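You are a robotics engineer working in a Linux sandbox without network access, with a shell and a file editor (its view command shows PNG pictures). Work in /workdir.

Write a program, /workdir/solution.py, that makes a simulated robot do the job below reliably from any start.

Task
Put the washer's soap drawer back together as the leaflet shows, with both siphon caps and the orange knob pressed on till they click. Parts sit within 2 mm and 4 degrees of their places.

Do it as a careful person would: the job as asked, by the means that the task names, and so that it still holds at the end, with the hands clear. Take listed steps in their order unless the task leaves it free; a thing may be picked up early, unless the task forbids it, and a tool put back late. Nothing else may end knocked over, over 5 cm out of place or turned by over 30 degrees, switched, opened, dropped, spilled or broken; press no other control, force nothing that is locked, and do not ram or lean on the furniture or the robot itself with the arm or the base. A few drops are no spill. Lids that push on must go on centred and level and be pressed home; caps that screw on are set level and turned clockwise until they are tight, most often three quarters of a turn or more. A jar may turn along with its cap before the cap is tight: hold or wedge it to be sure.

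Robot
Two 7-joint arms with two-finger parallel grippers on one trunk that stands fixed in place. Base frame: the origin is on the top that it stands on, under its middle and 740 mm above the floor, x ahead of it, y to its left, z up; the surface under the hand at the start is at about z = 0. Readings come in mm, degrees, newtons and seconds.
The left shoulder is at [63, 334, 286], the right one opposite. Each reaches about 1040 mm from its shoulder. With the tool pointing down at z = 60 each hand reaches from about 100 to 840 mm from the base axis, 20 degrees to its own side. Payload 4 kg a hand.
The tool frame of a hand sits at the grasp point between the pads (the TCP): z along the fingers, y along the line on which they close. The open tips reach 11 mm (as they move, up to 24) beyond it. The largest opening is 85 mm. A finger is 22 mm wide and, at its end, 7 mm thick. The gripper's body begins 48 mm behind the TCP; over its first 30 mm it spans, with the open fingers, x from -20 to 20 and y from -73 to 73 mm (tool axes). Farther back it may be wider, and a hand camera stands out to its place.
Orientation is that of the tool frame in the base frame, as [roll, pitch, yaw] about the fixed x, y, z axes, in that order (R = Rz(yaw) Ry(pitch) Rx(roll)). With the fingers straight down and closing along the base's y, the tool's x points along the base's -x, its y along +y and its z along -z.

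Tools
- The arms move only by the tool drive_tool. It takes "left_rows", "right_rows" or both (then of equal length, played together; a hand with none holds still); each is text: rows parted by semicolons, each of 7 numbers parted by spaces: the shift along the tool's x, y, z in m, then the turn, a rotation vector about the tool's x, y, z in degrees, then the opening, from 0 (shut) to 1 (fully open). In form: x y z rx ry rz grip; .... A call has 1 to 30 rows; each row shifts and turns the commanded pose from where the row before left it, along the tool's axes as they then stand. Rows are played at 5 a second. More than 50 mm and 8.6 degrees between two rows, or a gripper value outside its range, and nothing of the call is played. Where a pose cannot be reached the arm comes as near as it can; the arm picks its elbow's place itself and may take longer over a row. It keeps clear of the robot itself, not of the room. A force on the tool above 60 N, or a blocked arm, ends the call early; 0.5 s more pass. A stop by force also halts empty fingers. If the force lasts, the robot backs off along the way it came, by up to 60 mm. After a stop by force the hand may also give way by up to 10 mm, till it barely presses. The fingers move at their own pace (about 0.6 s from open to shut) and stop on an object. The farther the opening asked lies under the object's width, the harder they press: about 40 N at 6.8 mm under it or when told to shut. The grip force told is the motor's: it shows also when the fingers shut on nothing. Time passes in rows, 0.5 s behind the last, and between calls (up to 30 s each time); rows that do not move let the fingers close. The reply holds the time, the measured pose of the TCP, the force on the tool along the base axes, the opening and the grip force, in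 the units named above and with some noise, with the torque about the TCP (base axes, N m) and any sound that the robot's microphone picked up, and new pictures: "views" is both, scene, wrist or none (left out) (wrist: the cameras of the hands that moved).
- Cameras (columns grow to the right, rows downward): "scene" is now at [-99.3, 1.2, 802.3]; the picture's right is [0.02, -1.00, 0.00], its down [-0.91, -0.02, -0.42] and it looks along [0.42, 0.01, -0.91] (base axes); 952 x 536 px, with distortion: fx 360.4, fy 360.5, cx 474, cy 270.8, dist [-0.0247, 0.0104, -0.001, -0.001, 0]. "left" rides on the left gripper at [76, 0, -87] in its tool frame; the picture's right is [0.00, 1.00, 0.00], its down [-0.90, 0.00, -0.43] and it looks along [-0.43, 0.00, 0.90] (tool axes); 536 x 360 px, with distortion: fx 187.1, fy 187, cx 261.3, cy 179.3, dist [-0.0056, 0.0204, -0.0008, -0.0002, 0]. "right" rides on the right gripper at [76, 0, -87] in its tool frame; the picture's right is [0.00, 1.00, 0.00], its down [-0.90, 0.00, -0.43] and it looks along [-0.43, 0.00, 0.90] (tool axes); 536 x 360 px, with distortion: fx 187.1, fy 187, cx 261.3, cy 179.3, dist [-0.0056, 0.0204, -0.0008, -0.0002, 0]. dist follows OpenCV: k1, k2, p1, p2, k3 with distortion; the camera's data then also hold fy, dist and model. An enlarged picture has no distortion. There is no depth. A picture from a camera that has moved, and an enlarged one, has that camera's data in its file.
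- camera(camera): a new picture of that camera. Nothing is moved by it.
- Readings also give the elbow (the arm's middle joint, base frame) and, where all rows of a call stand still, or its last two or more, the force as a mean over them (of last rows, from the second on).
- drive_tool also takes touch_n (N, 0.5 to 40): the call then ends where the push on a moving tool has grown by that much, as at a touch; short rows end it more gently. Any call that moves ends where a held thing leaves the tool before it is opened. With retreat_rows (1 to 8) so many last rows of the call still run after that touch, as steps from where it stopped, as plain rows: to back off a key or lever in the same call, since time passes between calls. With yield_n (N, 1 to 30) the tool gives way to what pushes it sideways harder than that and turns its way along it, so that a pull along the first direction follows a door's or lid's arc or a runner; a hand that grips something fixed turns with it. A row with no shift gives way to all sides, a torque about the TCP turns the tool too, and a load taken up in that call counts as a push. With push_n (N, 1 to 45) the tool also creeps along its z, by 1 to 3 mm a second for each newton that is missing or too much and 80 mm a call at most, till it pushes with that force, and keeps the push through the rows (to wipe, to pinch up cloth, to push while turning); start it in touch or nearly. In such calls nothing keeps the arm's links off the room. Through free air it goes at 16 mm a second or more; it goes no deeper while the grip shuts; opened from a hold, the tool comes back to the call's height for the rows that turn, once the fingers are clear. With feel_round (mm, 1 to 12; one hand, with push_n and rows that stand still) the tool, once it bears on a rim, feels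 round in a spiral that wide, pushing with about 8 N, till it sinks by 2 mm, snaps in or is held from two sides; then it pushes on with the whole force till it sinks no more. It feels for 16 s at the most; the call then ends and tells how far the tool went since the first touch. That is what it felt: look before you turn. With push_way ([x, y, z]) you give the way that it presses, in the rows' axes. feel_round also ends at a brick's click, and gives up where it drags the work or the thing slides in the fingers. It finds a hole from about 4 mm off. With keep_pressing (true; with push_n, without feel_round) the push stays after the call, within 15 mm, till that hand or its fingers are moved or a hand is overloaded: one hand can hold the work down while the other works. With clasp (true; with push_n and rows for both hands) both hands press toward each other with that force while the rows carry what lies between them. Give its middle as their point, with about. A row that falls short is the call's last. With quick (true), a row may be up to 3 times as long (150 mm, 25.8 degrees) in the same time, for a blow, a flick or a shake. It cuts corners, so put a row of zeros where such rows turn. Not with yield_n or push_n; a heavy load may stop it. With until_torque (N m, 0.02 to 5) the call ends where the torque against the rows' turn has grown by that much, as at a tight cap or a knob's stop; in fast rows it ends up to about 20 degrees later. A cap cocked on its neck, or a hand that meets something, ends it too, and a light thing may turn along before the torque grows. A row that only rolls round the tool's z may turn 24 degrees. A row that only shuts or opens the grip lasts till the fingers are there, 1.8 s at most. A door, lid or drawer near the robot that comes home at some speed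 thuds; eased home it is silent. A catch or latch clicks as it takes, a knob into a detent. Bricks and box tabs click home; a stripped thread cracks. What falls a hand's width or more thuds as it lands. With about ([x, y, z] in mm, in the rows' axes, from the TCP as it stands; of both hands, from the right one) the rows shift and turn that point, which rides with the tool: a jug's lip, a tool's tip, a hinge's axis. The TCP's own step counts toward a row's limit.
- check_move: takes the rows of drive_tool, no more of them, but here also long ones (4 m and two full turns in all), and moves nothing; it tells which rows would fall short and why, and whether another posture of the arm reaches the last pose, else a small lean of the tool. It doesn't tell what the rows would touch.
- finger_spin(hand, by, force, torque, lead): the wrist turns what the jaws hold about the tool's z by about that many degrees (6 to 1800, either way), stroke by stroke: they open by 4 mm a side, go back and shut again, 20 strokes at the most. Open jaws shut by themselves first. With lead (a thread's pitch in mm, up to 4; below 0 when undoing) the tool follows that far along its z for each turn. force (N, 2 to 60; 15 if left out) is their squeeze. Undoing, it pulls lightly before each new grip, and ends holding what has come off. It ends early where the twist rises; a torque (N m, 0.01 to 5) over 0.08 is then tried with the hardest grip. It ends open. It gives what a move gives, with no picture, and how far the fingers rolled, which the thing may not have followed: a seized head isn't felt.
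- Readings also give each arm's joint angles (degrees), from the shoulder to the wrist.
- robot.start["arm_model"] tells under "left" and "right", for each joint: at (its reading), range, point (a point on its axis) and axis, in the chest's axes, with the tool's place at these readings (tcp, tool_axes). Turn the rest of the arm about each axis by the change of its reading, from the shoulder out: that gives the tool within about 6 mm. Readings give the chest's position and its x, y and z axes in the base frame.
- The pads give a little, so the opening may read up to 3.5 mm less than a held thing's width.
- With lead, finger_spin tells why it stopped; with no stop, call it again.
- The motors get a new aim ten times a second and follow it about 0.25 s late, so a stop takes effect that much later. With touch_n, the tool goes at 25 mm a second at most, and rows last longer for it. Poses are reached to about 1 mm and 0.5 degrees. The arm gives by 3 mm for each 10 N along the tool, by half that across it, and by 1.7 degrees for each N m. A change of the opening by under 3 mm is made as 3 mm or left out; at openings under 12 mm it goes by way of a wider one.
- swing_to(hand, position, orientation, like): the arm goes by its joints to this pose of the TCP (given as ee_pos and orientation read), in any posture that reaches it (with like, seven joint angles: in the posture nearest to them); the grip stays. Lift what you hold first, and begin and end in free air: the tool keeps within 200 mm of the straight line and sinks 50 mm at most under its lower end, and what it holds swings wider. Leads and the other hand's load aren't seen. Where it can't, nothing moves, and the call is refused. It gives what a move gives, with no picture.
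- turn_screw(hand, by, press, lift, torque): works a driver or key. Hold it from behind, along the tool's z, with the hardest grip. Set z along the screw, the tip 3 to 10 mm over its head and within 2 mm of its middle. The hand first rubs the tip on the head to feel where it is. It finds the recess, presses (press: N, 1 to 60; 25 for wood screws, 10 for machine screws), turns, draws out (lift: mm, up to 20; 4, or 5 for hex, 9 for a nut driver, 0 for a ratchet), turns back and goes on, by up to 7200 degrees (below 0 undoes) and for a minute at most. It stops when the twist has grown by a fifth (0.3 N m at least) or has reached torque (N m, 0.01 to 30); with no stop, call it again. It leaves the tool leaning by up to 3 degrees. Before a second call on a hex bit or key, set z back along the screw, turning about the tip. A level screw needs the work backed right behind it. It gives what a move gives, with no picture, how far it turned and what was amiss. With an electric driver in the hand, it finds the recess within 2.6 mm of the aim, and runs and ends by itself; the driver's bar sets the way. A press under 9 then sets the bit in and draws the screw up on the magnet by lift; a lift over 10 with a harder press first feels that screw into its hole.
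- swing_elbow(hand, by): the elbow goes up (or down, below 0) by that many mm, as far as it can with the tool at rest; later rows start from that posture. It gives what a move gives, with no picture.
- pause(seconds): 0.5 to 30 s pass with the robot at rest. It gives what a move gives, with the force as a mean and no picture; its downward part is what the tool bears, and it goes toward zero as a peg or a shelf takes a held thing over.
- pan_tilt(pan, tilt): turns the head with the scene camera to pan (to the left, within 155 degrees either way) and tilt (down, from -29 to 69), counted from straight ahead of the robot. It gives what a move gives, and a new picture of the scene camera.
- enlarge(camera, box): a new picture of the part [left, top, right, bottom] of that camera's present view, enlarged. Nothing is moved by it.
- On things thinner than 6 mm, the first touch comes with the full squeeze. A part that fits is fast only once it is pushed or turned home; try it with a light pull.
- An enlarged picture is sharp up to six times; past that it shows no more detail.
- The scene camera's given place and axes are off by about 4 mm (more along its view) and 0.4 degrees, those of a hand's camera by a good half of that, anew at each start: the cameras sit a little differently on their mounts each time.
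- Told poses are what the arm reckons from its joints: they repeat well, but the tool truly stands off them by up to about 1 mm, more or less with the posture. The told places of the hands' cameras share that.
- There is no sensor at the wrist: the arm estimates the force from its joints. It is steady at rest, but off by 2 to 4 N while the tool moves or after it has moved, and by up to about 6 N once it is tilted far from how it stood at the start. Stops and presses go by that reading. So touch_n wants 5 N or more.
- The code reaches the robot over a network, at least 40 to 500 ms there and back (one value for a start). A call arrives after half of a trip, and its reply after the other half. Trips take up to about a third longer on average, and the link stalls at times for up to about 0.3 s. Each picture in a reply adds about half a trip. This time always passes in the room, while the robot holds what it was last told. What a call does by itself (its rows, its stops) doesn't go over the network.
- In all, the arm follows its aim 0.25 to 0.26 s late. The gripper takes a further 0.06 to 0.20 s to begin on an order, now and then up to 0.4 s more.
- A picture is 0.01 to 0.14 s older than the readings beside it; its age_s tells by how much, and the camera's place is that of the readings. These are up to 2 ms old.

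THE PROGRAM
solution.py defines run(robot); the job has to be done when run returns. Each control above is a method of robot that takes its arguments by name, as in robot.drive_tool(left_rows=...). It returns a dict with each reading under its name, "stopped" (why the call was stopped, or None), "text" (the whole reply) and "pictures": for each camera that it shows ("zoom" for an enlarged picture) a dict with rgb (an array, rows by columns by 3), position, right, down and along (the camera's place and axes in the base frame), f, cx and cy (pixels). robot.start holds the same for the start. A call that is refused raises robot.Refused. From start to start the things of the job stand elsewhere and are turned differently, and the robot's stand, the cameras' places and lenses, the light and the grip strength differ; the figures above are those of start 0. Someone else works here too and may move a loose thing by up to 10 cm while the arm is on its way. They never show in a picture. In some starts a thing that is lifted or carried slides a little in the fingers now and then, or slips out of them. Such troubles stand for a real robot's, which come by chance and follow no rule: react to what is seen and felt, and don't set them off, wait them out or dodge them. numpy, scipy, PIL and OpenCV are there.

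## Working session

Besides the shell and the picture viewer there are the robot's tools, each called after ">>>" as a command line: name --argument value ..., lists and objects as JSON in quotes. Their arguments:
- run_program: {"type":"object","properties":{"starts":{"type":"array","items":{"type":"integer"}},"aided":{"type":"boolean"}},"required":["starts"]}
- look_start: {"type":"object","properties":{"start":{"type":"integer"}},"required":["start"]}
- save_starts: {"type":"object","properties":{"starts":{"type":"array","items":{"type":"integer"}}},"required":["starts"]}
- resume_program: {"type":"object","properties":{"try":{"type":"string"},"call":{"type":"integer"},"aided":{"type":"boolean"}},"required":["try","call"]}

Start 0 reads:
time_s: 0.0
left_ee_pos: [474.8, 360.7, 285.7]
left_orientation: [179.9, 0.1, 179.8]
left_force: [0.0, 0.0, 0.0]
left_torque: [0.0, 0.0, 0.0]
left_width: 85.3
left_gripper_force: 0.1
left_joint angles: [38.6, 22.9, 61.7, 93.2, -20.6, 76.2, -153.6]
left_elbow: [197.0, 231.0, 671.1]
right_ee_pos: [439.5, -135.2, 266.2]
right_orientation: [-180.0, 0.0, -180.0]
right_force: [0.0, 0.0, 0.0]
right_torque: [0.0, 0.0, 0.0]
right_width: 85.3
right_gripper_force: 0.1
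right_joint angles: [1.8, 22.2, -35.9, 91.2, 13.6, 71.0, 139.9]
right_elbow: [216.1, -332.2, 676.9]
chest position: [0.0, -0.0, 285.8]
chest axes: [[1.0, -0.0002, 0.0], [0.0002, 1.0, 0.0], [0.0, 0.0, 1.0]]
head pan, tilt: [1.1, 65.4]
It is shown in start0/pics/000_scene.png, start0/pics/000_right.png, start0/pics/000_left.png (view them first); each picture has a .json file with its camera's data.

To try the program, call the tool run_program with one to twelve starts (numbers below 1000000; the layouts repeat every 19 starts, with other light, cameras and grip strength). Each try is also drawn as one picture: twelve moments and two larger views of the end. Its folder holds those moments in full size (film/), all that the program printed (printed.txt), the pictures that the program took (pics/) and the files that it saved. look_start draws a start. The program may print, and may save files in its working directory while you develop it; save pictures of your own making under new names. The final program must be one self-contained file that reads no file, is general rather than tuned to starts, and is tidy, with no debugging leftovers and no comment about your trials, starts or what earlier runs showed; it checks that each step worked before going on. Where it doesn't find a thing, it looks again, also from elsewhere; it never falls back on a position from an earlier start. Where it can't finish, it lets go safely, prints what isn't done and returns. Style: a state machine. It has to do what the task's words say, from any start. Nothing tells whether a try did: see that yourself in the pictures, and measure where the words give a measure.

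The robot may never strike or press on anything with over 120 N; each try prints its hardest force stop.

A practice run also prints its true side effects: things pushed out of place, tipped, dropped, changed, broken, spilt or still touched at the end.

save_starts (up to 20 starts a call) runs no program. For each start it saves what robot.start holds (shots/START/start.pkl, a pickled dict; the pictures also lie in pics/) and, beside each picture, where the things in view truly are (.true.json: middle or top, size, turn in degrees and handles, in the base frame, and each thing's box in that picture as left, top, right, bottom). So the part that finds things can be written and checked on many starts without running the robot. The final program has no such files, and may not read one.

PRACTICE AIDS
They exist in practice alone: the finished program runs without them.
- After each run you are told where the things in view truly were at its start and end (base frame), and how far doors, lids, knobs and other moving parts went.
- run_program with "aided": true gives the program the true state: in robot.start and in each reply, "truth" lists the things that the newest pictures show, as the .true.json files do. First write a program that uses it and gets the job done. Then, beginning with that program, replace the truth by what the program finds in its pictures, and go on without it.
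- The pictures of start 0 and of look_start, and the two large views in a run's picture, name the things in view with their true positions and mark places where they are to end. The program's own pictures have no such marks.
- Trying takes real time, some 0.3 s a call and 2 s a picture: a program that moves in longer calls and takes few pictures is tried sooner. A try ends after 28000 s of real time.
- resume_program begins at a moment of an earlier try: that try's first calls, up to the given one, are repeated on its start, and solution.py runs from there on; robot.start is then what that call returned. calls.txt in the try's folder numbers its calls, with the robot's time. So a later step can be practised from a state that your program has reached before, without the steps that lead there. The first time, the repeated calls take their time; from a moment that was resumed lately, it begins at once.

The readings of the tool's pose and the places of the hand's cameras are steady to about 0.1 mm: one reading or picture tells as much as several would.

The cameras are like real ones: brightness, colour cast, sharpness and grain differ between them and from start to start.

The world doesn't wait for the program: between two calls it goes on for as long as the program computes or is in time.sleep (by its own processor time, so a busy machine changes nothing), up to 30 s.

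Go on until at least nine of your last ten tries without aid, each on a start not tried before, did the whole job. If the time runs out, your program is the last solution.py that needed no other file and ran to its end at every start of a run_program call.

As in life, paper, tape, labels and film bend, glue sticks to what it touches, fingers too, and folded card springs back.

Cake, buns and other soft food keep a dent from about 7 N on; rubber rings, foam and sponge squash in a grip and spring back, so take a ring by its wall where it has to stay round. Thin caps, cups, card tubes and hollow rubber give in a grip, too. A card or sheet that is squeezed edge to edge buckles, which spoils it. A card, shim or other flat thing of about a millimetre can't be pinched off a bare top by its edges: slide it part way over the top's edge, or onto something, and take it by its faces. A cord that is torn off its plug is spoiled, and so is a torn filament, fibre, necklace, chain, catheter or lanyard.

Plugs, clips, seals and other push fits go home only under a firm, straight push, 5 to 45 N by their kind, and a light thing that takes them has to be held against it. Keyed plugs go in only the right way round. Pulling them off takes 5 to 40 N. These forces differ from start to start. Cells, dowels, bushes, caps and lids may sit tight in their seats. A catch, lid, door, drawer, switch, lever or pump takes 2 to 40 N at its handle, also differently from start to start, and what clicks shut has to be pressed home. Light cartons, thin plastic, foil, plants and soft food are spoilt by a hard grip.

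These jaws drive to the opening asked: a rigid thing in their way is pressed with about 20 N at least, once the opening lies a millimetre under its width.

```bash
cd /workdir && ls -laR . | head -50 && cat start0/pics/*.json
```

```text
.:
total 16
drwxr-xr-x  4 agent agent 4096 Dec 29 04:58 .
drwxr-xr-x 22 root  root  4096 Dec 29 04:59 ..
drwxr-xr-x  2 agent agent 4096 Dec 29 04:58 pics
drwxr-xr-x  3 agent agent 4096 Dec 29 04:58 start0

./pics:
total 8
drwxr-xr-x 2 agent agent 4096 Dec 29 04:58 .
drwxr-xr-x 4 agent agent 4096 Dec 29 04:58 ..

./start0:
total 12
drwxr-xr-x 3 agent agent 4096 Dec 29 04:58 .
drwxr-xr-x 4 agent agent 4096 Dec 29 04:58 ..
drwxr-xr-x 2 agent agent 4096 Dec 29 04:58 pics

./start0/pics:
total 1216
drwxr-xr-x 2 agent agent   4096 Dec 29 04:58 .
drwxr-xr-x 3 agent agent   4096 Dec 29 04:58 ..
-rw-r--r-- 1 agent agent    272 Jan  1  1970 000_left.json
-rw-r--r-- 1 agent agent 281042 Jan  1  1970 000_left.png
-rw-r--r-- 1 agent agent    273 Jan  1  1970 000_right.json
-rw-r--r-- 1 agent agent 277179 Jan  1  1970 000_right.png
-rw-r--r-- 1 agent agent    269 Jan  1  1970 000_scene.json
-rw-r--r-- 1 agent agent 662650 Jan  1  1970 000_scene.png
{"position": [399.4, 361.2, 372.2], "right": [0.0036, 1.0, 0.0022], "down": [0.9018, -0.0042, 0.4321], "along": [0.4321, 0.0003, -0.9018], "f": 187.1, "cx": 261.3, "cy": 179.3, "fy": 187.0, "dist": [-0.0056, 0.0204, -0.0008, -0.0002, 0], "model": "radial", "age_s": 0.086}{"position": [363.0, -135.6, 354.5], "right": [0.0004, 1.0, 0.0005], "down": [0.9029, -0.0006, 0.4298], "along": [0.4298, 0.0002, -0.9029], "f": 187.1, "cx": 261.3, "cy": 179.3, "fy": 187.0, "dist": [-0.0056, 0.0204, -0.0008, -0.0002, 0], "model": "radial", "age_s": 0.084}{"position": [-99.3, 1.2, 802.3], "right": [0.019, -0.9998, 0.0], "down":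 [-0.9092, -0.0173, -0.416], "along": [0.4159, 0.0079, -0.9094], "f": 360.4, "cx": 474.0, "cy": 270.8, "fy": 360.5, "dist": [-0.0247, 0.0104, -0.001, -0.001, 0], "model": "radial", "age_s": 0.079}
```

View /workdir/start0/pics/000_scene.png

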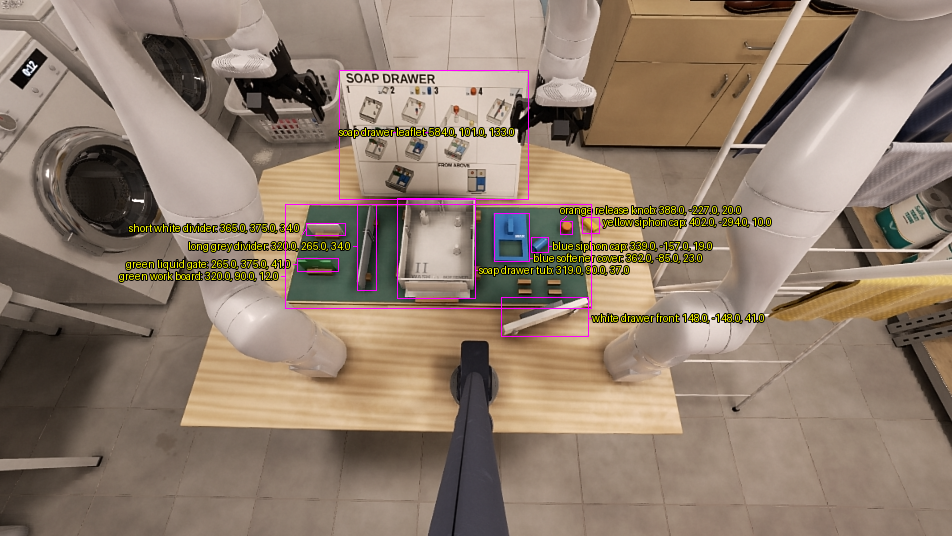

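View /workdir/start0/pics/000_right.png

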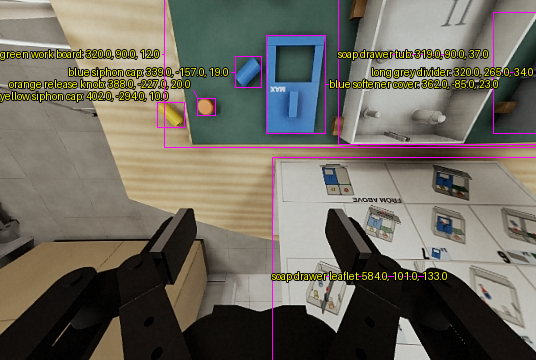

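View /workdir/start0/pics/000_left.png

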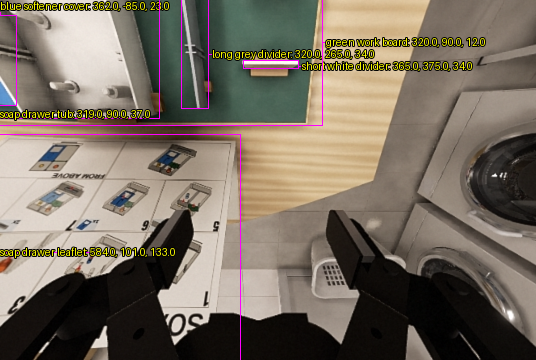

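>>> save_starts --starts '[0,1,2,3,4,5,6,7,8,9,10,11,12,13,14,15,16,17,18]'

```text
shots/0: start.pkl, pics/000_scene.true.json, pics/000_right.true.json, pics/000_left.true.json
shots/1: start.pkl, pics/000_scene.true.json, pics/000_right.true.json, pics/000_left.true.json
shots/2: start.pkl, pics/000_scene.true.json, pics/000_right.true.json, pics/000_left.true.json
shots/3: start.pkl, pics/000_scene.true.json, pics/000_right.true.json, pics/000_left.true.json
shots/4: start.pkl, pics/000_scene.true.json, pics/000_right.true.json, pics/000_left.true.json
shots/5: start.pkl, pics/000_scene.true.json, pics/000_right.true.json, pics/000_left.true.json
shots/6: start.pkl, pics/000_scene.true.json, pics/000_right.true.json, pics/000_left.true.json
shots/7: start.pkl, pics/000_scene.true.json, pics/000_right.true.json, pics/000_left.true.json
shots/8: start.pkl, pics/000_scene.true.json, pics/000_right.true.json, pics/000_left.true.json
shots/9: start.pkl, pics/000_scene.true.json, pics/000_right.true.json, pics/000_left.true.json
shots/10: start.pkl, pics/000_scene.true.json, pics/000_right.true.json, pics/000_left.true.json
shots/11: start.pkl, pics/000_scene.true.json, pics/000_right.true.json, pics/000_left.true.json
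shots/12: start.pkl, pics/000_scene.true.json, pics/000_right.true.json, pics/000_left.true.json
shots/13: start.pkl, pics/000_scene.true.json, pics/000_right.true.json, pics/000_left.true.json
shots/14: start.pkl, pics/000_scene.true.json, pics/000_right.true.json, pics/000_left.true.json
shots/15: start.pkl, pics/000_scene.true.json, pics/000_right.true.json, pics/000_left.true.json
shots/16: start.pkl, pics/000_scene.true.json, pics/000_right.true.json, pics/000_left.true.json
shots/17: start.pkl, pics/000_scene.true.json, pics/000_right.true.json, pics/000_left.true.json
shots/18: start.pkl, pics/000_scene.true.json, pics/000_right.true.json, pics/000_left.true.json
```

>>> look_start --start 1

```text
time_s: 0.0
left_ee_pos: [428.1, 167.9, 329.8]
left_orientation: [-180.0, 0.0, 180.0]
left_force: [0.0, 0.0, 0.0]
left_torque: [0.0, 0.0, 0.0]
left_width: 85.1
left_gripper_force: 0.0
left_joint angles: [-1.2, 15.6, -33.0, 86.8, 8.5, 80.1, 147.8]
left_elbow: [169.9, 338.9, 692.1]
right_ee_pos: [421.3, -184.0, 319.6]
right_orientation: [-180.0, 0.0, -180.0]
right_force: [0.0, 0.0, 0.0]
right_torque: [0.0, 0.0, 0.0]
right_width: 85.1
right_gripper_force: 0.2
right_joint angles: [-13.7, 16.7, -47.1, 90.2, 12.4, 78.5, 145.4]
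right_elbow: [171.0, -365.1, 690.0]
chest position: [0.0, 0.1, 286.0]
chest axes: [[1.0, -0.0002, 0.0], [0.0002, 1.0, 0.0], [0.0, 0.0, 1.0]]
head pan, tilt: [3.7, 61.1]
pictures: runs/002_start1/pics/000_scene.png, runs/002_start1/pics/000_right.png, runs/002_start1/pics/000_left.png
```

```bash
cd /workdir && ls -R shots/0 && cat shots/0/pics/000_scene.true.json && python3 -c "
import pickle
d=pickle.load(open('shots/0/start.pkl','rb'))
for k,v in d.items():
    if k!='pictures': print(k,':',v)
    else:
        for c,p in v.items(): print(c,{a:(b if a!='rgb' else b.shape) for a,b in p.items()})
"; nproc; free -g; python3 -V; pip list 2>/dev/null
```

```text
shots/0:
pics
start.pkl

shots/0/pics:
000_left.json
000_left.png
000_left.true.json
000_right.json
000_right.png
000_right.true.json
000_scene.json
000_scene.png
000_scene.true.json
{"time_s": 0.0, "things": [{"name": "long grey divider", "centre": [320.0, 265.0, 34.0], "size": [14.0, 212.0, 51.0], "yaw": -90.0, "tilt": 0, "foot_top_z": [9.0, 60.0], "box": [357, 204, 376, 290]}, {"name": "short white divider", "centre": [365.0, 375.0, 34.0], "size": [78.0, 4.0, 51.0], "yaw": -90.0, "tilt": 0, "foot_top_z": [9.0, 60.0], "box": [306, 223, 345, 235]}, {"name": "green liquid gate", "centre": [265.0, 375.0, 41.0], "size": [78.0, 4.0, 65.0], "yaw": -90.0, "tilt": 0, "foot_top_z": [9.0, 74.0], "box": [297, 258, 338, 271]}, {"name": "blue softener cover", "centre": [362.0, -85.0, 23.0], "size": [84.0, 138.0, 27.0], "yaw": -90.0, "tilt": 0, "foot_top_z": [9.0, 36.0], "box": [494, 213, 529, 261]}, {"name": "white drawer front", "centre": [148.0, -148.0, 41.0], "size": [190.0, 34.0, 72.0], "yaw": 109.0, "tilt": 8, "foot_top_z": [-1.0, 83.0], "box": [501, 297, 588, 336]}, {"name": "blue siphon cap", "centre": [339.0, -157.0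, 19.0], "size": [21.0, 21.0, 39.0], "yaw": 132.0, "tilt": 89, "foot_top_z": [8.0, 30.0], "box": [531, 237, 548, 252]}, {"name": "yellow siphon cap", "centre": [402.0, -294.0, 10.0], "size": [21.0, 21.0, 39.0], "yaw": 41.0, "tilt": 89, "foot_top_z": [-1.0, 21.0], "box": [582, 217, 599, 233]}, {"name": "orange release knob", "centre": [388.0, -227.0, 20.0], "size": [25.0, 25.0, 22.0], "yaw": 60.0, "tilt": 0, "foot_top_z": [9.0, 31.0], "box": [560, 221, 572, 234]}, {"name": "soap drawer leaflet", "centre": [584.0, 101.0, 133.0], "size": [420.0, 193.0, 265.0], "yaw": -91.0, "tilt": 0, "foot_top_z": [0.0, 265.0], "box": [339, 70, 528, 199]}, {"name": "soap drawer tub", "centre": [319.0, 90.0, 37.0], "size": [170.0, 242.0, 55.0], "yaw": -90.0, "tilt": 0, "foot_top_z": [9.0, 64.0], "box": [397, 198, 475, 298]}, {"name": "green work board", "centre": [320.0, 90.0, 12.0], "size": [720.0, 280.0, 23.0], "yaw": -90.0, "tilt": 0, "foot_top_z": [0.0, 23.0], "box": [285, 204, 591, 308]}]}stopped : None
text : time_s: 0.0
left_ee_pos: [474.8, 360.7, 285.7]
left_orientation: [179.9, 0.1, 179.8]
left_force: [0.0, 0.0, 0.0]
left_torque: [0.0, 0.0, 0.0]
left_width: 85.3
left_gripper_force: 0.1
left_joint angles: [38.6, 22.9, 61.7, 93.2, -20.6, 76.2, -153.6]
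left_elbow: [197.0, 231.0, 671.1]
right_ee_pos: [439.5, -135.2, 266.2]
right_orientation: [-180.0, 0.0, -180.0]
right_force: [0.0, 0.0, 0.0]
right_torque: [0.0, 0.0, 0.0]
right_width: 85.3
right_gripper_force: 0.1
right_joint angles: [1.8, 22.2, -35.9, 91.2, 13.6, 71.0, 139.9]
right_elbow: [216.1, -332.2, 676.9]
chest position: [0.0, -0.0, 285.8]
chest axes: [[1.0, -0.0002, 0.0], [0.0002, 1.0, 0.0], [0.0, 0.0, 1.0]]
head pan, tilt: [1.1, 65.4]
time_s : 0.0
left_ee_pos : [474.8, 360.7, 285.7]
left_orientation : [179.9, 0.1, 179.8]
left_force : [0.0, 0.0, 0.0]
left_torque : [0.0, 0.0, 0.0]
left_width : 85.3
left_gripper_force : 0.1
left_joint angles : [38.6, 22.9, 61.7, 93.2, -20.6, 76.2, -153.6]
left_elbow : [197.0, 231.0, 671.1]
right_ee_pos : [439.5, -135.2, 266.2]
right_orientation : [-180.0, 0.0, -180.0]
right_force : [0.0, 0.0, 0.0]
right_torque : [0.0, 0.0, 0.0]
right_width : 85.3
right_gripper_force : 0.1
right_joint angles : [1.8, 22.2, -35.9, 91.2, 13.6, 71.0, 139.9]
right_elbow : [216.1, -332.2, 676.9]
chest position : [0.0, -0.0, 285.8]
chest axes : [[1.0, -0.0002, 0.0], [0.0002, 1.0, 0.0], [0.0, 0.0, 1.0]]
head pan, tilt : [1.1, 65.4]
scene {'position': array([-99.3,   1.2, 802.3]), 'right': array([ 0.019 , -0.9998,  0.    ]), 'down': array([-0.9092, -0.0173, -0.416 ]), 'along': array([ 0.4159,  0.0079, -0.9094]), 'f': 360.4, 'cx': 474.0, 'cy': 270.8, 'fy': 360.5, 'dist': array([-0.0247,  0.0104, -0.001 , -0.001 ,  0.    ]), 'model': 'radial', 'age_s': 0.079, 'rgb': (536, 952, 3)}
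right {'position': array([ 363. , -135.6,  354.5]), 'right': array([4.e-04, 1.e+00, 5.e-04]), 'down': array([ 9.029e-01, -6.000e-04,  4.298e-01]), 'along': array([ 4.298e-01,  2.000e-04, -9.029e-01]), 'f': 187.1, 'cx': 261.3, 'cy': 179.3, 'fy': 187.0, 'dist': array([-0.0056,  0.0204, -0.0008, -0.0002,  0.    ]), 'model': 'radial', 'age_s': 0.084, 'rgb': (360, 536, 3)}
left {'position': array([399.4, 361.2, 372.2]), 'right': array([0.0036, 1.    , 0.0022]), 'down': array([ 0.9018, -0.0042,  0.4321]), 'along': array([ 4.321e-01,  3.000e-04, -9.018e-01]), 'f': 187.1, 'cx': 261.3, 'cy': 179.3, 'fy': 187.0, 'dist': array([-0.0056,  0.0204, -0.0008, -0.0002,  0.    ]), 'model': 'radial', 'age_s': 0.086, 'rgb': (360, 536, 3)}
arm_model : {'left': {'at': [38.6, 22.89, 61.74, 93.19, -20.64, 76.24, -153.62], 'range': [[-175.0, 175.0], [-126.0, 126.0], [-175.0, 175.0], [2.0, 145.0], [-175.0, 175.0], [-117.0, 117.0], [-175.0, 175.0]], 'point': [[60.0, 330.0, -128.3], [63.4, 334.2, 0.0], [131.3, 288.1, 193.8], [197.4, 231.5, 385.5], [381.3, 315.3, 334.3], [473.8, 360.6, 309.4], [474.3, 360.7, 141.9]], 'axis': [[0.0, 0.0, -1.0], [0.6238, 0.7816, 0.0], [0.304, -0.2427, 0.9212], [-0.3388, 0.8763, 0.3426], [0.8721, 0.4291, -0.2351], [-0.4415, 0.8973, 0.0001], [0.0026, 0.0014, -1.0]], 'slides': [False, False, False, False, False, False, False], 'tcp': [474.7, 360.9, -0.1], 'tool_axes': [[-1.0, 0.0032, -0.0026], [0.0032, 1.0, 0.0014], [0.0026, 0.0014, -1.0]]}, 'right': {'at': [1.78, 22.22, -35.89, 91.21, 13.57, 70.98, 139.9], 'range': [[-175.0, 175.0], [-126.0, 126.0], [-175.0, 175.0], [2.0, 145.0], [-175.0, 175.0], [-117.0, 117.0], [-175.0, 175.0]], 'point': [[60.0, -330.0, -128.3], [60.2, -335.4, 0.0], [139.9, -339.3, 194.8], [215.8, -331.8, 391.0], [362.9, -199.8, 324.5], [439.5, -135.2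, 289.9], [439.4, -135.1, 122.5]], 'axis': [[0.0, 0.0, 1.0], [-0.031, 0.9995, 0.0], [-0.378, -0.0117, -0.9257], [-0.5675, 0.7929, 0.2217], [-0.7233, -0.6088, 0.3258], [-0.644, 0.765, -0.0002], [-0.0001, 0.0001, 1.0]], 'slides': [False, False, False, False, False, False, False], 'tcp': [439.4, -135.1, -19.6], 'tool_axes': [[-1.0, 0.0001, -0.0001], [0.0001, 1.0, -0.0001], [0.0001, -0.0001, -1.0]]}}
2
               total        used        free      shared  buff/cache   available
Mem:               3           0           3           0           0           3
Swap:              0           0           0
Python 3.13.15
```

View /workdir/runs/002_start1/pics/000_scene.png

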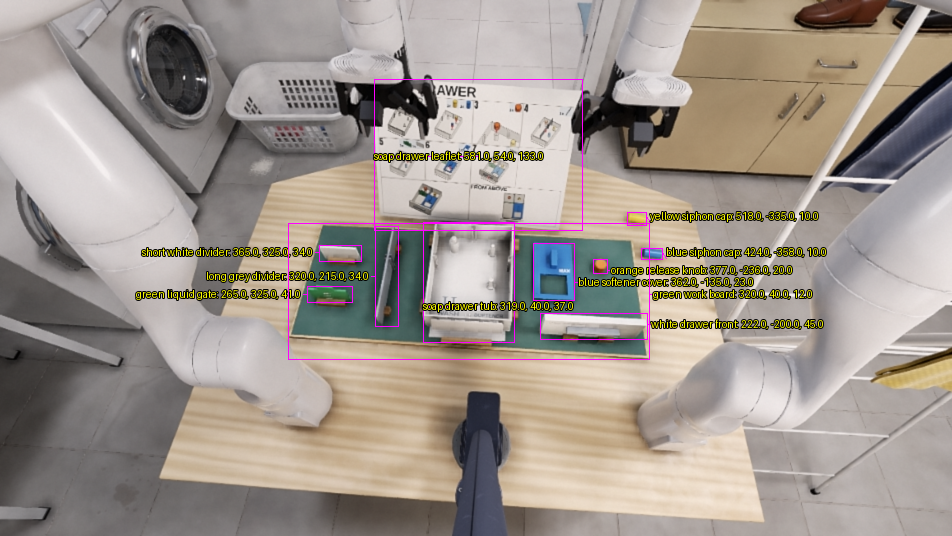

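```bash
cd /workdir && python3 -c "
import json,pickle
from collections import defaultdict
T=defaultdict(list)
for s in range(19):
    d=json.load(open(f'shots/{s}/pics/000_scene.true.json'))
    for t in d['things']:
        T[t['name']].append((s,t))
for n,l in T.items():
    print(n)
    for s,t in l:
        print('  ',s,t['centre'],t['size'],t['yaw'],t['tilt'],t['foot_top_z'], {k:v for k,v in t.items() if k not in ('name','centre','size','yaw','tilt','foot_top_z','box')})
for s in range(19):
    d=pickle.load(open(f'shots/{s}/start.pkl','rb'))
    print(s,d['left_ee_pos'],d['right_ee_pos'],d['head pan, tilt'],d['pictures']['scene']['position'],d['pictures']['scene']['f'],d['pictures']['left']['f'], d['chest position'])
"; python3 -c "
import numpy, scipy, PIL, cv2; print(numpy.__version__, scipy.__version__, PIL.__version__, cv2.__version__)
try:
    import matplotlib; print(matplotlib.__version__)
except Exception as e: print(e)"
```

```text
long grey divider
   0 [320.0, 265.0, 34.0] [14.0, 212.0, 51.0] -90.0 0 [9.0, 60.0] {}
   1 [320.0, 215.0, 34.0] [14.0, 212.0, 51.0] -90.0 0 [9.0, 60.0] {}
   2 [320.0, 165.0, 34.0] [14.0, 212.0, 51.0] -90.0 0 [9.0, 60.0] {}
   3 [272.0, 251.0, 15.0] [14.0, 212.0, 51.0] -82.0 90 [4.0, 26.0] {}
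   4 [320.0, 265.0, 34.0] [14.0, 212.0, 51.0] -90.0 0 [9.0, 60.0] {}
   5 [320.0, 265.0, 34.0] [14.0, 212.0, 51.0] -90.0 0 [9.0, 60.0] {}
   6 [320.0, 265.0, 34.0] [14.0, 212.0, 51.0] -90.0 0 [9.0, 60.0] {}
   7 [355.0, 185.0, 22.0] [14.0, 212.0, 51.0] 68.0 74 [8.0, 36.0] {}
   8 [320.0, 165.0, 34.0] [14.0, 212.0, 51.0] -90.0 0 [9.0, 60.0] {}
   9 [369.0, 205.0, 21.0] [14.0, 212.0, 51.0] -90.0 76 [7.0, 35.0] {}
   10 [270.0, 215.0, 34.0] [14.0, 212.0, 51.0] -90.0 0 [9.0, 60.0] {}
   11 [320.0, 215.0, 34.0] [14.0, 212.0, 51.0] -90.0 0 [9.0, 60.0] {}
   12 [320.0, 115.0, 34.0] [14.0, 212.0, 51.0] -90.0 0 [9.0, 60.0] {}
   13 [270.0, 165.0, 34.0] [14.0, 212.0, 51.0] -90.0 0 [9.0, 60.0] {}
   14 [320.0, 215.0, 34.0] [14.0, 212.0, 51.0] -90.0 0 [9.0, 60.0] {}
   15 [270.0, 215.0, 34.0] [14.0, 212.0, 51.0] -90.0 0 [9.0, 60.0] {}
   16 [320.0, 165.0, 34.0] [14.0, 212.0, 51.0] -90.0 0 [9.0, 60.0] {}
   17 [353.0, 292.0, 15.0] [14.0, 212.0, 51.0] -143.0 90 [4.0, 26.0] {}
   18 [270.0, 265.0, 34.0] [14.0, 212.0, 51.0] -90.0 0 [9.0, 60.0] {}
short white divider
   0 [365.0, 375.0, 34.0] [78.0, 4.0, 51.0] -90.0 0 [9.0, 60.0] {}
   1 [365.0, 325.0, 34.0] [78.0, 4.0, 51.0] -90.0 0 [9.0, 60.0] {}
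   2 [365.0, 275.0, 34.0] [78.0, 4.0, 51.0] -90.0 0 [9.0, 60.0] {}
   3 [315.0, 325.0, 34.0] [78.0, 4.0, 51.0] -90.0 0 [9.0, 60.0] {}
   4 [365.0, 375.0, 34.0] [78.0, 4.0, 51.0] -90.0 0 [9.0, 60.0] {}
   5 [365.0, 375.0, 34.0] [78.0, 4.0, 51.0] -90.0 0 [9.0, 60.0] {}
   6 [365.0, 375.0, 34.0] [78.0, 4.0, 51.0] -90.0 0 [9.0, 60.0] {}
   7 [365.0, 325.0, 34.0] [78.0, 4.0, 51.0] -90.0 0 [9.0, 60.0] {}
   8 [365.0, 275.0, 34.0] [78.0, 4.0, 51.0] -90.0 0 [9.0, 60.0] {}
   9 [365.0, 375.0, 34.0] [78.0, 4.0, 51.0] -90.0 0 [9.0, 60.0] {}
   10 [315.0, 325.0, 34.0] [78.0, 4.0, 51.0] -90.0 0 [9.0, 60.0] {}
   11 [365.0, 325.0, 34.0] [78.0, 4.0, 51.0] -90.0 0 [9.0, 60.0] {}
   12 [365.0, 225.0, 34.0] [78.0, 4.0, 51.0] -90.0 0 [9.0, 60.0] {}
   13 [315.0, 275.0, 34.0] [78.0, 4.0, 51.0] -90.0 0 [9.0, 60.0] {}
   14 [365.0, 325.0, 34.0] [78.0, 4.0, 51.0] -90.0 0 [9.0, 60.0] {}
   15 [315.0, 325.0, 34.0] [78.0, 4.0, 51.0] -90.0 0 [9.0, 60.0] {}
   16 [365.0, 275.0, 34.0] [78.0, 4.0, 51.0] -90.0 0 [9.0, 60.0] {}
   17 [365.0, 375.0, 34.0] [78.0, 4.0, 51.0] -90.0 0 [9.0, 60.0] {}
   18 [315.0, 375.0, 34.0] [78.0, 4.0, 51.0] -90.0 0 [9.0, 60.0] {}
green liquid gate
   0 [265.0, 375.0, 41.0] [78.0, 4.0, 65.0] -90.0 0 [9.0, 74.0] {}
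   1 [265.0, 325.0, 41.0] [78.0, 4.0, 65.0] -90.0 0 [9.0, 74.0] {}
   2 [265.0, 275.0, 41.0] [78.0, 4.0, 65.0] -90.0 0 [9.0, 74.0] {}
   3 [215.0, 325.0, 41.0] [78.0, 4.0, 65.0] -90.0 0 [9.0, 74.0] {}
   4 [265.0, 375.0, 41.0] [78.0, 4.0, 65.0] -90.0 0 [9.0, 74.0] {}
   5 [265.0, 375.0, 41.0] [78.0, 4.0, 65.0] -90.0 0 [9.0, 74.0] {}
   6 [265.0, 375.0, 41.0] [78.0, 4.0, 65.0] -90.0 0 [9.0, 74.0] {}
   7 [265.0, 325.0, 41.0] [78.0, 4.0, 65.0] -90.0 0 [9.0, 74.0] {}
   8 [265.0, 275.0, 41.0] [78.0, 4.0, 65.0] -90.0 0 [9.0, 74.0] {}
   9 [265.0, 375.0, 41.0] [78.0, 4.0, 65.0] -90.0 0 [9.0, 74.0] {}
   10 [215.0, 325.0, 41.0] [78.0, 4.0, 65.0] -90.0 0 [9.0, 74.0] {}
   11 [265.0, 325.0, 41.0] [78.0, 4.0, 65.0] -90.0 0 [9.0, 74.0] {}
   12 [265.0, 225.0, 41.0] [78.0, 4.0, 65.0] -90.0 0 [9.0, 74.0] {}
   13 [215.0, 275.0, 41.0] [78.0, 4.0, 65.0] -90.0 0 [9.0, 74.0] {}
   14 [265.0, 325.0, 41.0] [78.0, 4.0, 65.0] -90.0 0 [9.0, 74.0] {}
   15 [215.0, 325.0, 41.0] [78.0, 4.0, 65.0] -90.0 0 [9.0, 74.0] {}
   16 [265.0, 275.0, 41.0] [78.0, 4.0, 65.0] -90.0 0 [9.0, 74.0] {}
   17 [265.0, 375.0, 41.0] [78.0, 4.0, 65.0] -90.0 0 [9.0, 74.0] {}
   18 [215.0, 375.0, 41.0] [78.0, 4.0, 65.0] -90.0 0 [9.0, 74.0] {}
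blue softener cover
   0 [362.0, -85.0, 23.0] [84.0, 138.0, 27.0] -90.0 0 [9.0, 36.0] {}
   1 [362.0, -135.0, 23.0] [84.0, 138.0, 27.0] -90.0 0 [9.0, 36.0] {}
   2 [362.0, -185.0, 23.0] [84.0, 138.0, 27.0] -90.0 0 [9.0, 36.0] {}
   3 [376.0, -157.0, 23.0] [84.0, 138.0, 27.0] -173.0 0 [9.0, 36.0] {}
   4 [362.0, -85.0, 23.0] [84.0, 138.0, 27.0] -90.0 0 [9.0, 36.0] {}
   5 [362.0, -85.0, 23.0] [84.0, 138.0, 27.0] -90.0 0 [9.0, 36.0] {}
   6 [362.0, -85.0, 23.0] [84.0, 138.0, 27.0] -90.0 0 [9.0, 36.0] {}
   7 [362.0, -135.0, 23.0] [84.0, 138.0, 27.0] -90.0 0 [9.0, 36.0] {}
   8 [362.0, -185.0, 23.0] [84.0, 138.0, 27.0] -90.0 0 [9.0, 36.0] {}
   9 [432.0, -104.0, 23.0] [84.0, 138.0, 27.0] -177.0 0 [9.0, 36.0] {}
   10 [312.0, -135.0, 23.0] [84.0, 138.0, 27.0] -90.0 0 [9.0, 36.0] {}
   11 [362.0, -135.0, 23.0] [84.0, 138.0, 27.0] -90.0 0 [9.0, 36.0] {}
   12 [362.0, -235.0, 23.0] [84.0, 138.0, 27.0] -90.0 0 [9.0, 36.0] {}
   13 [346.0, -185.0, 23.0] [84.0, 138.0, 27.0] -122.0 0 [9.0, 36.0] {}
   14 [336.0, -132.0, 23.0] [84.0, 138.0, 27.0] -78.0 0 [9.0, 36.0] {}
   15 [312.0, -135.0, 23.0] [84.0, 138.0, 27.0] -90.0 0 [9.0, 36.0] {}
   16 [362.0, -185.0, 23.0] [84.0, 138.0, 27.0] -90.0 0 [9.0, 36.0] {}
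   17 [388.0, -78.0, 23.0] [84.0, 138.0, 27.0] 116.0 0 [9.0, 36.0] {}
   18 [285.0, -103.0, 23.0] [84.0, 138.0, 27.0] 90.0 0 [9.0, 36.0] {}
white drawer front
   0 [148.0, -148.0, 41.0] [190.0, 34.0, 72.0] 109.0 8 [-1.0, 83.0] {}
   1 [222.0, -200.0, 45.0] [190.0, 34.0, 72.0] -90.0 0 [9.0, 81.0] {}
   2 [222.0, -250.0, 45.0] [190.0, 34.0, 72.0] -90.0 0 [9.0, 81.0] {}
   3 [172.0, -200.0, 45.0] [190.0, 34.0, 72.0] -90.0 0 [9.0, 81.0] {}
   4 [117.0, -149.0, 36.0] [190.0, 34.0, 72.0] -91.0 0 [0.0, 72.0] {}
   5 [129.0, -155.0, 41.0] [190.0, 34.0, 72.0] -42.0 4 [-1.0, 83.0] {}
   6 [222.0, -150.0, 45.0] [190.0, 34.0, 72.0] -90.0 0 [9.0, 81.0] {}
   7 [244.0, -287.0, 45.0] [190.0, 34.0, 72.0] -94.0 0 [9.0, 81.0] {}
   8 [180.0, -236.0, 45.0] [190.0, 34.0, 72.0] -115.0 0 [9.0, 81.0] {}
   9 [99.0, -150.0, 36.0] [190.0, 34.0, 72.0] 95.0 0 [0.0, 72.0] {}
   10 [172.0, -200.0, 45.0] [190.0, 34.0, 72.0] -90.0 0 [9.0, 81.0] {}
   11 [222.0, -200.0, 45.0] [190.0, 34.0, 72.0] -90.0 0 [9.0, 81.0] {}
   12 [222.0, -300.0, 45.0] [190.0, 34.0, 72.0] -90.0 0 [9.0, 81.0] {}
   13 [172.0, -250.0, 45.0] [190.0, 34.0, 72.0] -90.0 0 [9.0, 81.0] {}
   14 [232.0, -305.0, 45.0] [190.0, 34.0, 72.0] 27.0 0 [9.0, 81.0] {}
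   15 [172.0, -200.0, 45.0] [190.0, 34.0, 72.0] -90.0 0 [9.0, 81.0] {}
   16 [187.0, -240.0, 45.0] [190.0, 34.0, 72.0] -95.0 0 [9.0, 81.0] {}
   17 [222.0, -150.0, 45.0] [190.0, 34.0, 72.0] -90.0 0 [9.0, 81.0] {}
   18 [172.0, -150.0, 45.0] [190.0, 34.0, 72.0] -90.0 0 [9.0, 81.0] {}
blue siphon cap
   0 [339.0, -157.0, 19.0] [21.0, 21.0, 39.0] 132.0 89 [8.0, 30.0] {}
   1 [424.0, -358.0, 10.0] [21.0, 21.0, 39.0] -94.0 89 [-1.0, 21.0] {}
   2 [315.0, -256.0, 19.0] [21.0, 21.0, 39.0] 91.0 89 [8.0, 30.0] {}
   3 [341.0, -298.0, 19.0] [21.0, 21.0, 39.0] -165.0 89 [8.0, 30.0] {}
   4 [512.0, -242.0, 10.0] [21.0, 21.0, 39.0] -163.0 89 [-5.0, 26.0] {}
   5 [348.0, -226.0, 19.0] [21.0, 21.0, 39.0] -139.0 89 [8.0, 30.0] {}
   6 [394.0, -308.0, 10.0] [21.0, 21.0, 39.0] 75.0 89 [-1.0, 21.0] {}
   7 [433.0, -344.0, 10.0] [21.0, 21.0, 39.0] -113.0 89 [-1.0, 21.0] {}
   8 [344.0, -267.0, 19.0] [21.0, 21.0, 39.0] 93.0 89 [8.0, 30.0] {}
   9 [280.0, -223.0, 19.0] [21.0, 21.0, 39.0] 68.0 89 [8.0, 30.0] {}
   10 [273.0, -226.0, 19.0] [21.0, 21.0, 39.0] -46.0 89 [8.0, 30.0] {}
   11 [433.0, -356.0, 10.0] [21.0, 21.0, 39.0] 167.0 89 [-1.0, 21.0] {}
   12 [497.0, -415.0, 10.0] [21.0, 21.0, 39.0] -73.0 89 [-1.0, 21.0] {}
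   13 [341.0, -411.0, 10.0] [21.0, 21.0, 39.0] -67.0 90 [-2.0, 23.0] {}
   14 [425.0, -343.0, 10.0] [21.0, 21.0, 39.0] -129.0 89 [-1.0, 21.0] {}
   15 [316.0, -234.0, 19.0] [21.0, 21.0, 39.0] -117.0 89 [8.0, 30.0] {}
   16 [435.0, -297.0, 19.0] [21.0, 21.0, 39.0] -32.0 89 [8.0, 30.0] {}
   17 [323.0, -193.0, 19.0] [21.0, 21.0, 39.0] 37.0 89 [8.0, 30.0] {}
   18 [397.0, -165.0, 19.0] [21.0, 21.0, 39.0] 139.0 89 [8.0, 30.0] {}
yellow siphon cap
   0 [402.0, -294.0, 10.0] [21.0, 21.0, 39.0] 41.0 89 [-1.0, 21.0] {}
   1 [518.0, -335.0, 10.0] [21.0, 21.0, 39.0] 172.0 89 [-5.0, 26.0] {}
   2 [352.0, -267.0, 19.0] [21.0, 21.0, 39.0] 164.0 89 [8.0, 30.0] {}
   3 [388.0, -352.0, 10.0] [21.0, 21.0, 39.0] 142.0 89 [-1.0, 21.0] {}
   4 [443.0, -183.0, 19.0] [21.0, 21.0, 39.0] -118.0 89 [8.0, 30.0] {}
   5 [279.0, -246.0, 19.0] [21.0, 21.0, 39.0] 11.0 89 [8.0, 30.0] {}
   6 [417.0, -254.0, 19.0] [21.0, 21.0, 39.0] 89.0 89 [8.0, 30.0] {}
   7 [472.0, -271.0, 15.0] [21.0, 21.0, 39.0] 8.0 74 [-2.0, 33.0] {}
   8 [464.0, -381.0, 15.0] [21.0, 21.0, 39.0] -90.0 106 [-2.0, 33.0] {}
   9 [348.0, -287.0, 10.0] [21.0, 21.0, 39.0] -176.0 89 [-1.0, 21.0] {}
   10 [400.0, -270.0, 19.0] [21.0, 21.0, 39.0] 0.0 88 [8.0, 30.0] {}
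   11 [352.0, -209.0, 19.0] [21.0, 21.0, 39.0] 0.0 89 [8.0, 30.0] {}
   12 [366.0, -336.0, 19.0] [21.0, 21.0, 39.0] 95.0 89 [8.0, 30.0] {}
   13 [247.0, -402.0, 10.0] [21.0, 21.0, 39.0] -76.0 89 [-1.0, 21.0] {}
   14 [387.0, -217.0, 19.0] [21.0, 21.0, 39.0] 88.0 89 [8.0, 30.0] {}
   15 [402.0, -301.0, 19.0] [21.0, 21.0, 39.0] -2.0 90 [8.0, 29.0] {}
   16 [346.0, -269.0, 19.0] [21.0, 21.0, 39.0] 29.0 89 [8.0, 30.0] {}
   17 [443.0, -178.0, 19.0] [21.0, 21.0, 39.0] 0.0 88 [8.0, 30.0] {}
   18 [347.0, -316.0, 10.0] [21.0, 21.0, 39.0] -173.0 89 [-1.0, 21.0] {}
orange release knob
   0 [388.0, -227.0, 20.0] [25.0, 25.0, 22.0] 60.0 0 [9.0, 31.0] {}
   1 [377.0, -236.0, 20.0] [25.0, 25.0, 22.0] 26.0 0 [9.0, 31.0] {}
   2 [445.0, -311.0, 20.0] [25.0, 25.0, 22.0] 126.0 0 [9.0, 31.0] {}
   3 [243.0, -315.0, 20.0] [25.0, 25.0, 22.0] 17.0 0 [9.0, 31.0] {}
   4 [368.0, -306.0, 11.0] [25.0, 25.0, 22.0] 119.0 0 [0.0, 22.0] {}
   5 [427.0, -229.0, 20.0] [25.0, 25.0, 22.0] 2.0 0 [9.0, 31.0] {}
   6 [288.0, -264.0, 20.0] [25.0, 25.0, 22.0] 62.0 0 [9.0, 31.0] {}
   7 [326.0, -314.0, 20.0] [25.0, 25.0, 22.0] 146.0 0 [9.0, 31.0] {}
   8 [444.0, -275.0, 20.0] [25.0, 25.0, 22.0] 179.0 0 [9.0, 31.0] {}
   9 [429.0, -220.0, 20.0] [25.0, 25.0, 22.0] -83.0 0 [9.0, 31.0] {}
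   10 [404.0, -333.0, 15.0] [25.0, 25.0, 22.0] 149.0 25 [-2.0, 33.0] {}
   11 [288.0, -337.0, 12.0] [25.0, 25.0, 22.0] -177.0 86 [-6.0, 31.0] {}
   12 [344.0, -449.0, 12.0] [25.0, 25.0, 22.0] -5.0 90 [-2.0, 27.0] {}
   13 [420.0, -377.0, 11.0] [25.0, 25.0, 22.0] -157.0 0 [0.0, 22.0] {}
   14 [453.0, -215.0, 20.0] [25.0, 25.0, 22.0] 99.0 0 [9.0, 31.0] {}
   15 [242.0, -307.0, 20.0] [25.0, 25.0, 22.0] -123.0 0 [9.0, 31.0] {}
   16 [384.0, -429.0, 11.0] [25.0, 25.0, 22.0] 114.0 0 [0.0, 22.0] {}
   17 [352.0, -246.0, 20.0] [25.0, 25.0, 22.0] 14.0 0 [9.0, 31.0] {}
   18 [239.0, -183.0, 20.0] [25.0, 25.0, 22.0] -73.0 0 [9.0, 31.0] {}
soap drawer leaflet
   0 [584.0, 101.0, 133.0] [420.0, 193.0, 265.0] -91.0 0 [0.0, 265.0] {}
   1 [581.0, 54.0, 133.0] [420.0, 193.0, 265.0] -92.0 0 [0.0, 265.0] {}
   2 [590.0, -5.0, 133.0] [420.0, 193.0, 265.0] -89.0 0 [0.0, 265.0] {}
   3 [540.0, 46.0, 133.0] [420.0, 193.0, 265.0] -90.0 0 [0.0, 265.0] {}
   4 [590.0, 90.0, 133.0] [420.0, 193.0, 265.0] -90.0 0 [0.0, 265.0] {}
   5 [584.0, 56.0, 133.0] [420.0, 193.0, 265.0] -93.0 0 [0.0, 265.0] {}
   6 [590.0, 90.0, 133.0] [420.0, 193.0, 265.0] -90.0 0 [0.0, 265.0] {}
   7 [582.0, 26.0, 133.0] [420.0, 193.0, 265.0] -91.0 0 [0.0, 265.0] {}
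   8 [579.0, -26.0, 133.0] [420.0, 193.0, 265.0] -91.0 0 [0.0, 265.0] {}
   9 [593.0, 90.0, 133.0] [420.0, 193.0, 265.0] -90.0 0 [0.0, 265.0] {}
   10 [534.0, 54.0, 133.0] [420.0, 193.0, 265.0] -88.0 0 [0.0, 265.0] {}
   11 [580.0, 30.0, 133.0] [420.0, 193.0, 265.0] -90.0 0 [0.0, 265.0] {}
   12 [590.0, -64.0, 133.0] [420.0, 193.0, 265.0] -91.0 0 [0.0, 265.0] {}
   13 [540.0, -10.0, 133.0] [420.0, 193.0, 265.0] -90.0 0 [0.0, 265.0] {}
   14 [576.0, 105.0, 133.0] [420.0, 193.0, 265.0] -89.0 0 [0.0, 265.0] {}
   15 [535.0, 54.0, 133.0] [420.0, 193.0, 265.0] -91.0 0 [0.0, 265.0] {}
   16 [581.0, -50.0, 133.0] [420.0, 193.0, 265.0] -91.0 0 [0.0, 265.0] {}
   17 [583.0, 91.0, 133.0] [420.0, 193.0, 265.0] -89.0 0 [0.0, 265.0] {}
   18 [541.0, 67.0, 133.0] [420.0, 193.0, 265.0] -92.0 0 [0.0, 265.0] {}
soap drawer tub
   0 [319.0, 90.0, 37.0] [170.0, 242.0, 55.0] -90.0 0 [9.0, 64.0] {}
   1 [319.0, 40.0, 37.0] [170.0, 242.0, 55.0] -90.0 0 [9.0, 64.0] {}
   2 [319.0, -10.0, 37.0] [170.0, 242.0, 55.0] -90.0 0 [9.0, 64.0] {}
   3 [269.0, 40.0, 37.0] [170.0, 242.0, 55.0] -90.0 0 [9.0, 64.0] {}
   4 [319.0, 90.0, 37.0] [170.0, 242.0, 55.0] -90.0 0 [9.0, 64.0] {}
   5 [319.0, 90.0, 37.0] [170.0, 242.0, 55.0] -90.0 0 [9.0, 64.0] {}
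   6 [319.0, 90.0, 37.0] [170.0, 242.0, 55.0] -90.0 0 [9.0, 64.0] {}
   7 [319.0, 40.0, 37.0] [170.0, 242.0, 55.0] -90.0 0 [9.0, 64.0] {}
   8 [319.0, -10.0, 37.0] [170.0, 242.0, 55.0] -90.0 0 [9.0, 64.0] {}
   9 [319.0, 90.0, 37.0] [170.0, 242.0, 55.0] -90.0 0 [9.0, 64.0] {}
   10 [269.0, 40.0, 37.0] [170.0, 242.0, 55.0] -90.0 0 [9.0, 64.0] {}
   11 [319.0, 40.0, 37.0] [170.0, 242.0, 55.0] -90.0 0 [9.0, 64.0] {}
   12 [319.0, -60.0, 37.0] [170.0, 242.0, 55.0] -90.0 0 [9.0, 64.0] {}
   13 [269.0, -10.0, 37.0] [170.0, 242.0, 55.0] -90.0 0 [9.0, 64.0] {}
   14 [319.0, 40.0, 37.0] [170.0, 242.0, 55.0] -90.0 0 [9.0, 64.0] {}
   15 [269.0, 40.0, 37.0] [170.0, 242.0, 55.0] -90.0 0 [9.0, 64.0] {}
   16 [319.0, -10.0, 37.0] [170.0, 242.0, 55.0] -90.0 0 [9.0, 64.0] {}
   17 [319.0, 90.0, 37.0] [170.0, 242.0, 55.0] -90.0 0 [9.0, 64.0] {}
   18 [269.0, 90.0, 37.0] [170.0, 242.0, 55.0] -90.0 0 [9.0, 64.0] {}
green work board
   0 [320.0, 90.0, 12.0] [720.0, 280.0, 23.0] -90.0 0 [0.0, 23.0] {}
   1 [320.0, 40.0, 12.0] [720.0, 280.0, 23.0] -90.0 0 [0.0, 23.0] {}
   2 [320.0, -10.0, 12.0] [720.0, 280.0, 23.0] -90.0 0 [0.0, 23.0] {}
   3 [270.0, 40.0, 12.0] [720.0, 280.0, 23.0] -90.0 0 [0.0, 23.0] {}
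   4 [320.0, 90.0, 12.0] [720.0, 280.0, 23.0] -90.0 0 [0.0, 23.0] {}
   5 [320.0, 90.0, 12.0] [720.0, 280.0, 23.0] -90.0 0 [0.0, 23.0] {}
   6 [320.0, 90.0, 12.0] [720.0, 280.0, 23.0] -90.0 0 [0.0, 23.0] {}
   7 [320.0, 40.0, 12.0] [720.0, 280.0, 23.0] -90.0 0 [0.0, 23.0] {}
   8 [320.0, -10.0, 12.0] [720.0, 280.0, 23.0] -90.0 0 [0.0, 23.0] {}
   9 [320.0, 90.0, 12.0] [720.0, 280.0, 23.0] -90.0 0 [0.0, 23.0] {}
   10 [270.0, 40.0, 12.0] [720.0, 280.0, 23.0] -90.0 0 [0.0, 23.0] {}
   11 [320.0, 40.0, 12.0] [720.0, 280.0, 23.0] -90.0 0 [0.0, 23.0] {}
   12 [320.0, -60.0, 12.0] [720.0, 280.0, 23.0] -90.0 0 [0.0, 23.0] {}
   13 [270.0, -10.0, 12.0] [720.0, 280.0, 23.0] -90.0 0 [0.0, 23.0] {}
   14 [320.0, 40.0, 12.0] [720.0, 280.0, 23.0] -90.0 0 [0.0, 23.0] {}
   15 [270.0, 40.0, 12.0] [720.0, 280.0, 23.0] -90.0 0 [0.0, 23.0] {}
   16 [320.0, -10.0, 12.0] [720.0, 280.0, 23.0] -90.0 0 [0.0, 23.0] {}
   17 [320.0, 90.0, 12.0] [720.0, 280.0, 23.0] -90.0 0 [0.0, 23.0] {}
   18 [270.0, 90.0, 12.0] [720.0, 280.0, 23.0] -90.0 0 [0.0, 23.0] {}
0 [474.8, 360.7, 285.7] [439.5, -135.2, 266.2] [1.1, 65.4] [-99.3   1.2 802.3] 360.4 187.1 [0.0, -0.0, 285.8]
1 [428.1, 167.9, 329.8] [421.3, -184.0, 319.6] [3.7, 61.1] [-94.1   4.3 807.1] 421.7 187.1 [0.0, 0.1, 286.0]
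2 [358.9, 112.1, 356.3] [477.1, -259.5, 330.9] [-21.6, 68.8] [-107.6  -20.7  798.8] 353.5 187.1 [-0.1, 0.1, 285.7]
3 [343.8, 152.9, 366.0] [434.1, -151.6, 260.3] [-7.1, 63.6] [-97.5  -7.7 804.2] 343.8 187.1 [0.1, -0.1, 285.8]
4 [353.9, 293.2, 355.9] [375.9, -15.0, 335.9] [9.9, 61.5] [-95.5  11.3 806.5] 374.0 187.1 [-0.1, -0.1, 285.8]
5 [457.7, 402.3, 284.9] [375.4, -25.3, 303.8] [11.8, 67.6] [-103.3   11.8  800.1] 414.5 187.1 [-0.1, -0.1, 285.8]
6 [326.1, 711.1, 297.7] [451.1, -87.8, 287.8] [6.2, 59.3] [-92.3   7.4 809.2] 381.8 187.1 [0.1, 0.1, 285.9]
7 [413.0, 202.2, 299.5] [480.9, -252.1, 265.3] [-8.5, 68.8] [-104.3   -8.3  798.8] 422.9 187.1 [-0.0, 0.0, 285.7]
8 [369.2, 74.8, 333.8] [457.3, -293.9, 280.0] [-7.5, 61.5] [-94.6  -8.6 805.7] 400.9 187.1 [-0.0, 0.0, 285.7]
9 [377.6, 262.2, 357.4] [439.2, -136.3, 301.7] [11.3, 68.4] [-104.2   11.2  799.2] 444.3 187.1 [-0.2, -0.1, 285.7]
10 [397.8, 230.3, 338.1] [498.4, -217.6, 284.8] [-4.8, 68.8] [-103.8   -4.8  798.8] 434.2 187.1 [-0.1, -0.1, 285.7]
11 [413.1, 202.8, 365.7] [436.9, -144.1, 322.9] [9.5, 68.8] [-104.4    9.3  798.8] 410.1 187.1 [-0.1, -0.0, 285.7]
12 [540.4, 59.2, 295.5] [415.9, -350.3, 336.9] [-14.1, 60.2] [-95.  -16.3 808.1] 424.6 187.1 [0.2, 0.0, 285.8]
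13 [449.2, 98.2, 295.5] [475.6, -263.1, 277.4] [5.4, 68.8] [-103.9    5.3  798.8] 438.6 187.1 [-0.1, -0.0, 285.7]
14 [432.8, 153.8, 358.5] [435.3, -147.2, 340.1] [0.6, 63.6] [-9.700e+01  7.000e-01  8.042e+02] 421.0 187.1 [-0.0, -0.0, 285.8]
15 [399.4, 226.9, 321.1] [419.7, -188.0, 364.5] [10.2, 64.1] [-98.6  11.1 803.7] 353.1 187.1 [0.3, -0.0, 285.8]
16 [360.8, 107.3, 366.0] [419.2, -188.5, 332.3] [-12.2, 62.4] [-97.  -13.6 805.5] 327.9 187.1 [0.1, 0.1, 285.6]
17 [472.5, 449.8, 264.6] [452.1, -83.7, 293.9] [1.0, 62.3] [-95.5   1.1 805.6] 442.1 187.1 [-0.1, 0.0, 285.7]
18 [435.9, 324.7, 269.2] [452.9, -80.1, 355.2] [0.8, 64.0] [-97.6   1.  803.8] 333.7 187.1 [-0.1, 0.1, 285.7]
2.3.5 1.16.1 12.3.0 4.12.0
No module named 'matplotlib'
```

```bash
cd /workdir && mkdir -p v && python3 -c "
import pickle,cv2,numpy as np
ims=[]
for s in range(19):
    d=pickle.load(open(f'shots/{s}/start.pkl','rb'))
    im=d['pictures']['scene']['rgb'][20:440,170:790].copy()
    cv2.putText(im,str(s),(5,25),0,0.9,(255,0,0),2)
    ims.append(im)
ims.append(np.zeros_like(ims[0]))
for k in range(0,20,6):
    sub=ims[k:k+6]
    while len(sub)<6: sub.append(np.zeros_like(ims[0]))
    m=np.vstack([np.hstack(sub[i:i+3]) for i in (0,3)])
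    cv2.imwrite(f'v/m{k//6}.png',m[:,:,::-1])
"
```

```text
(no output)
```

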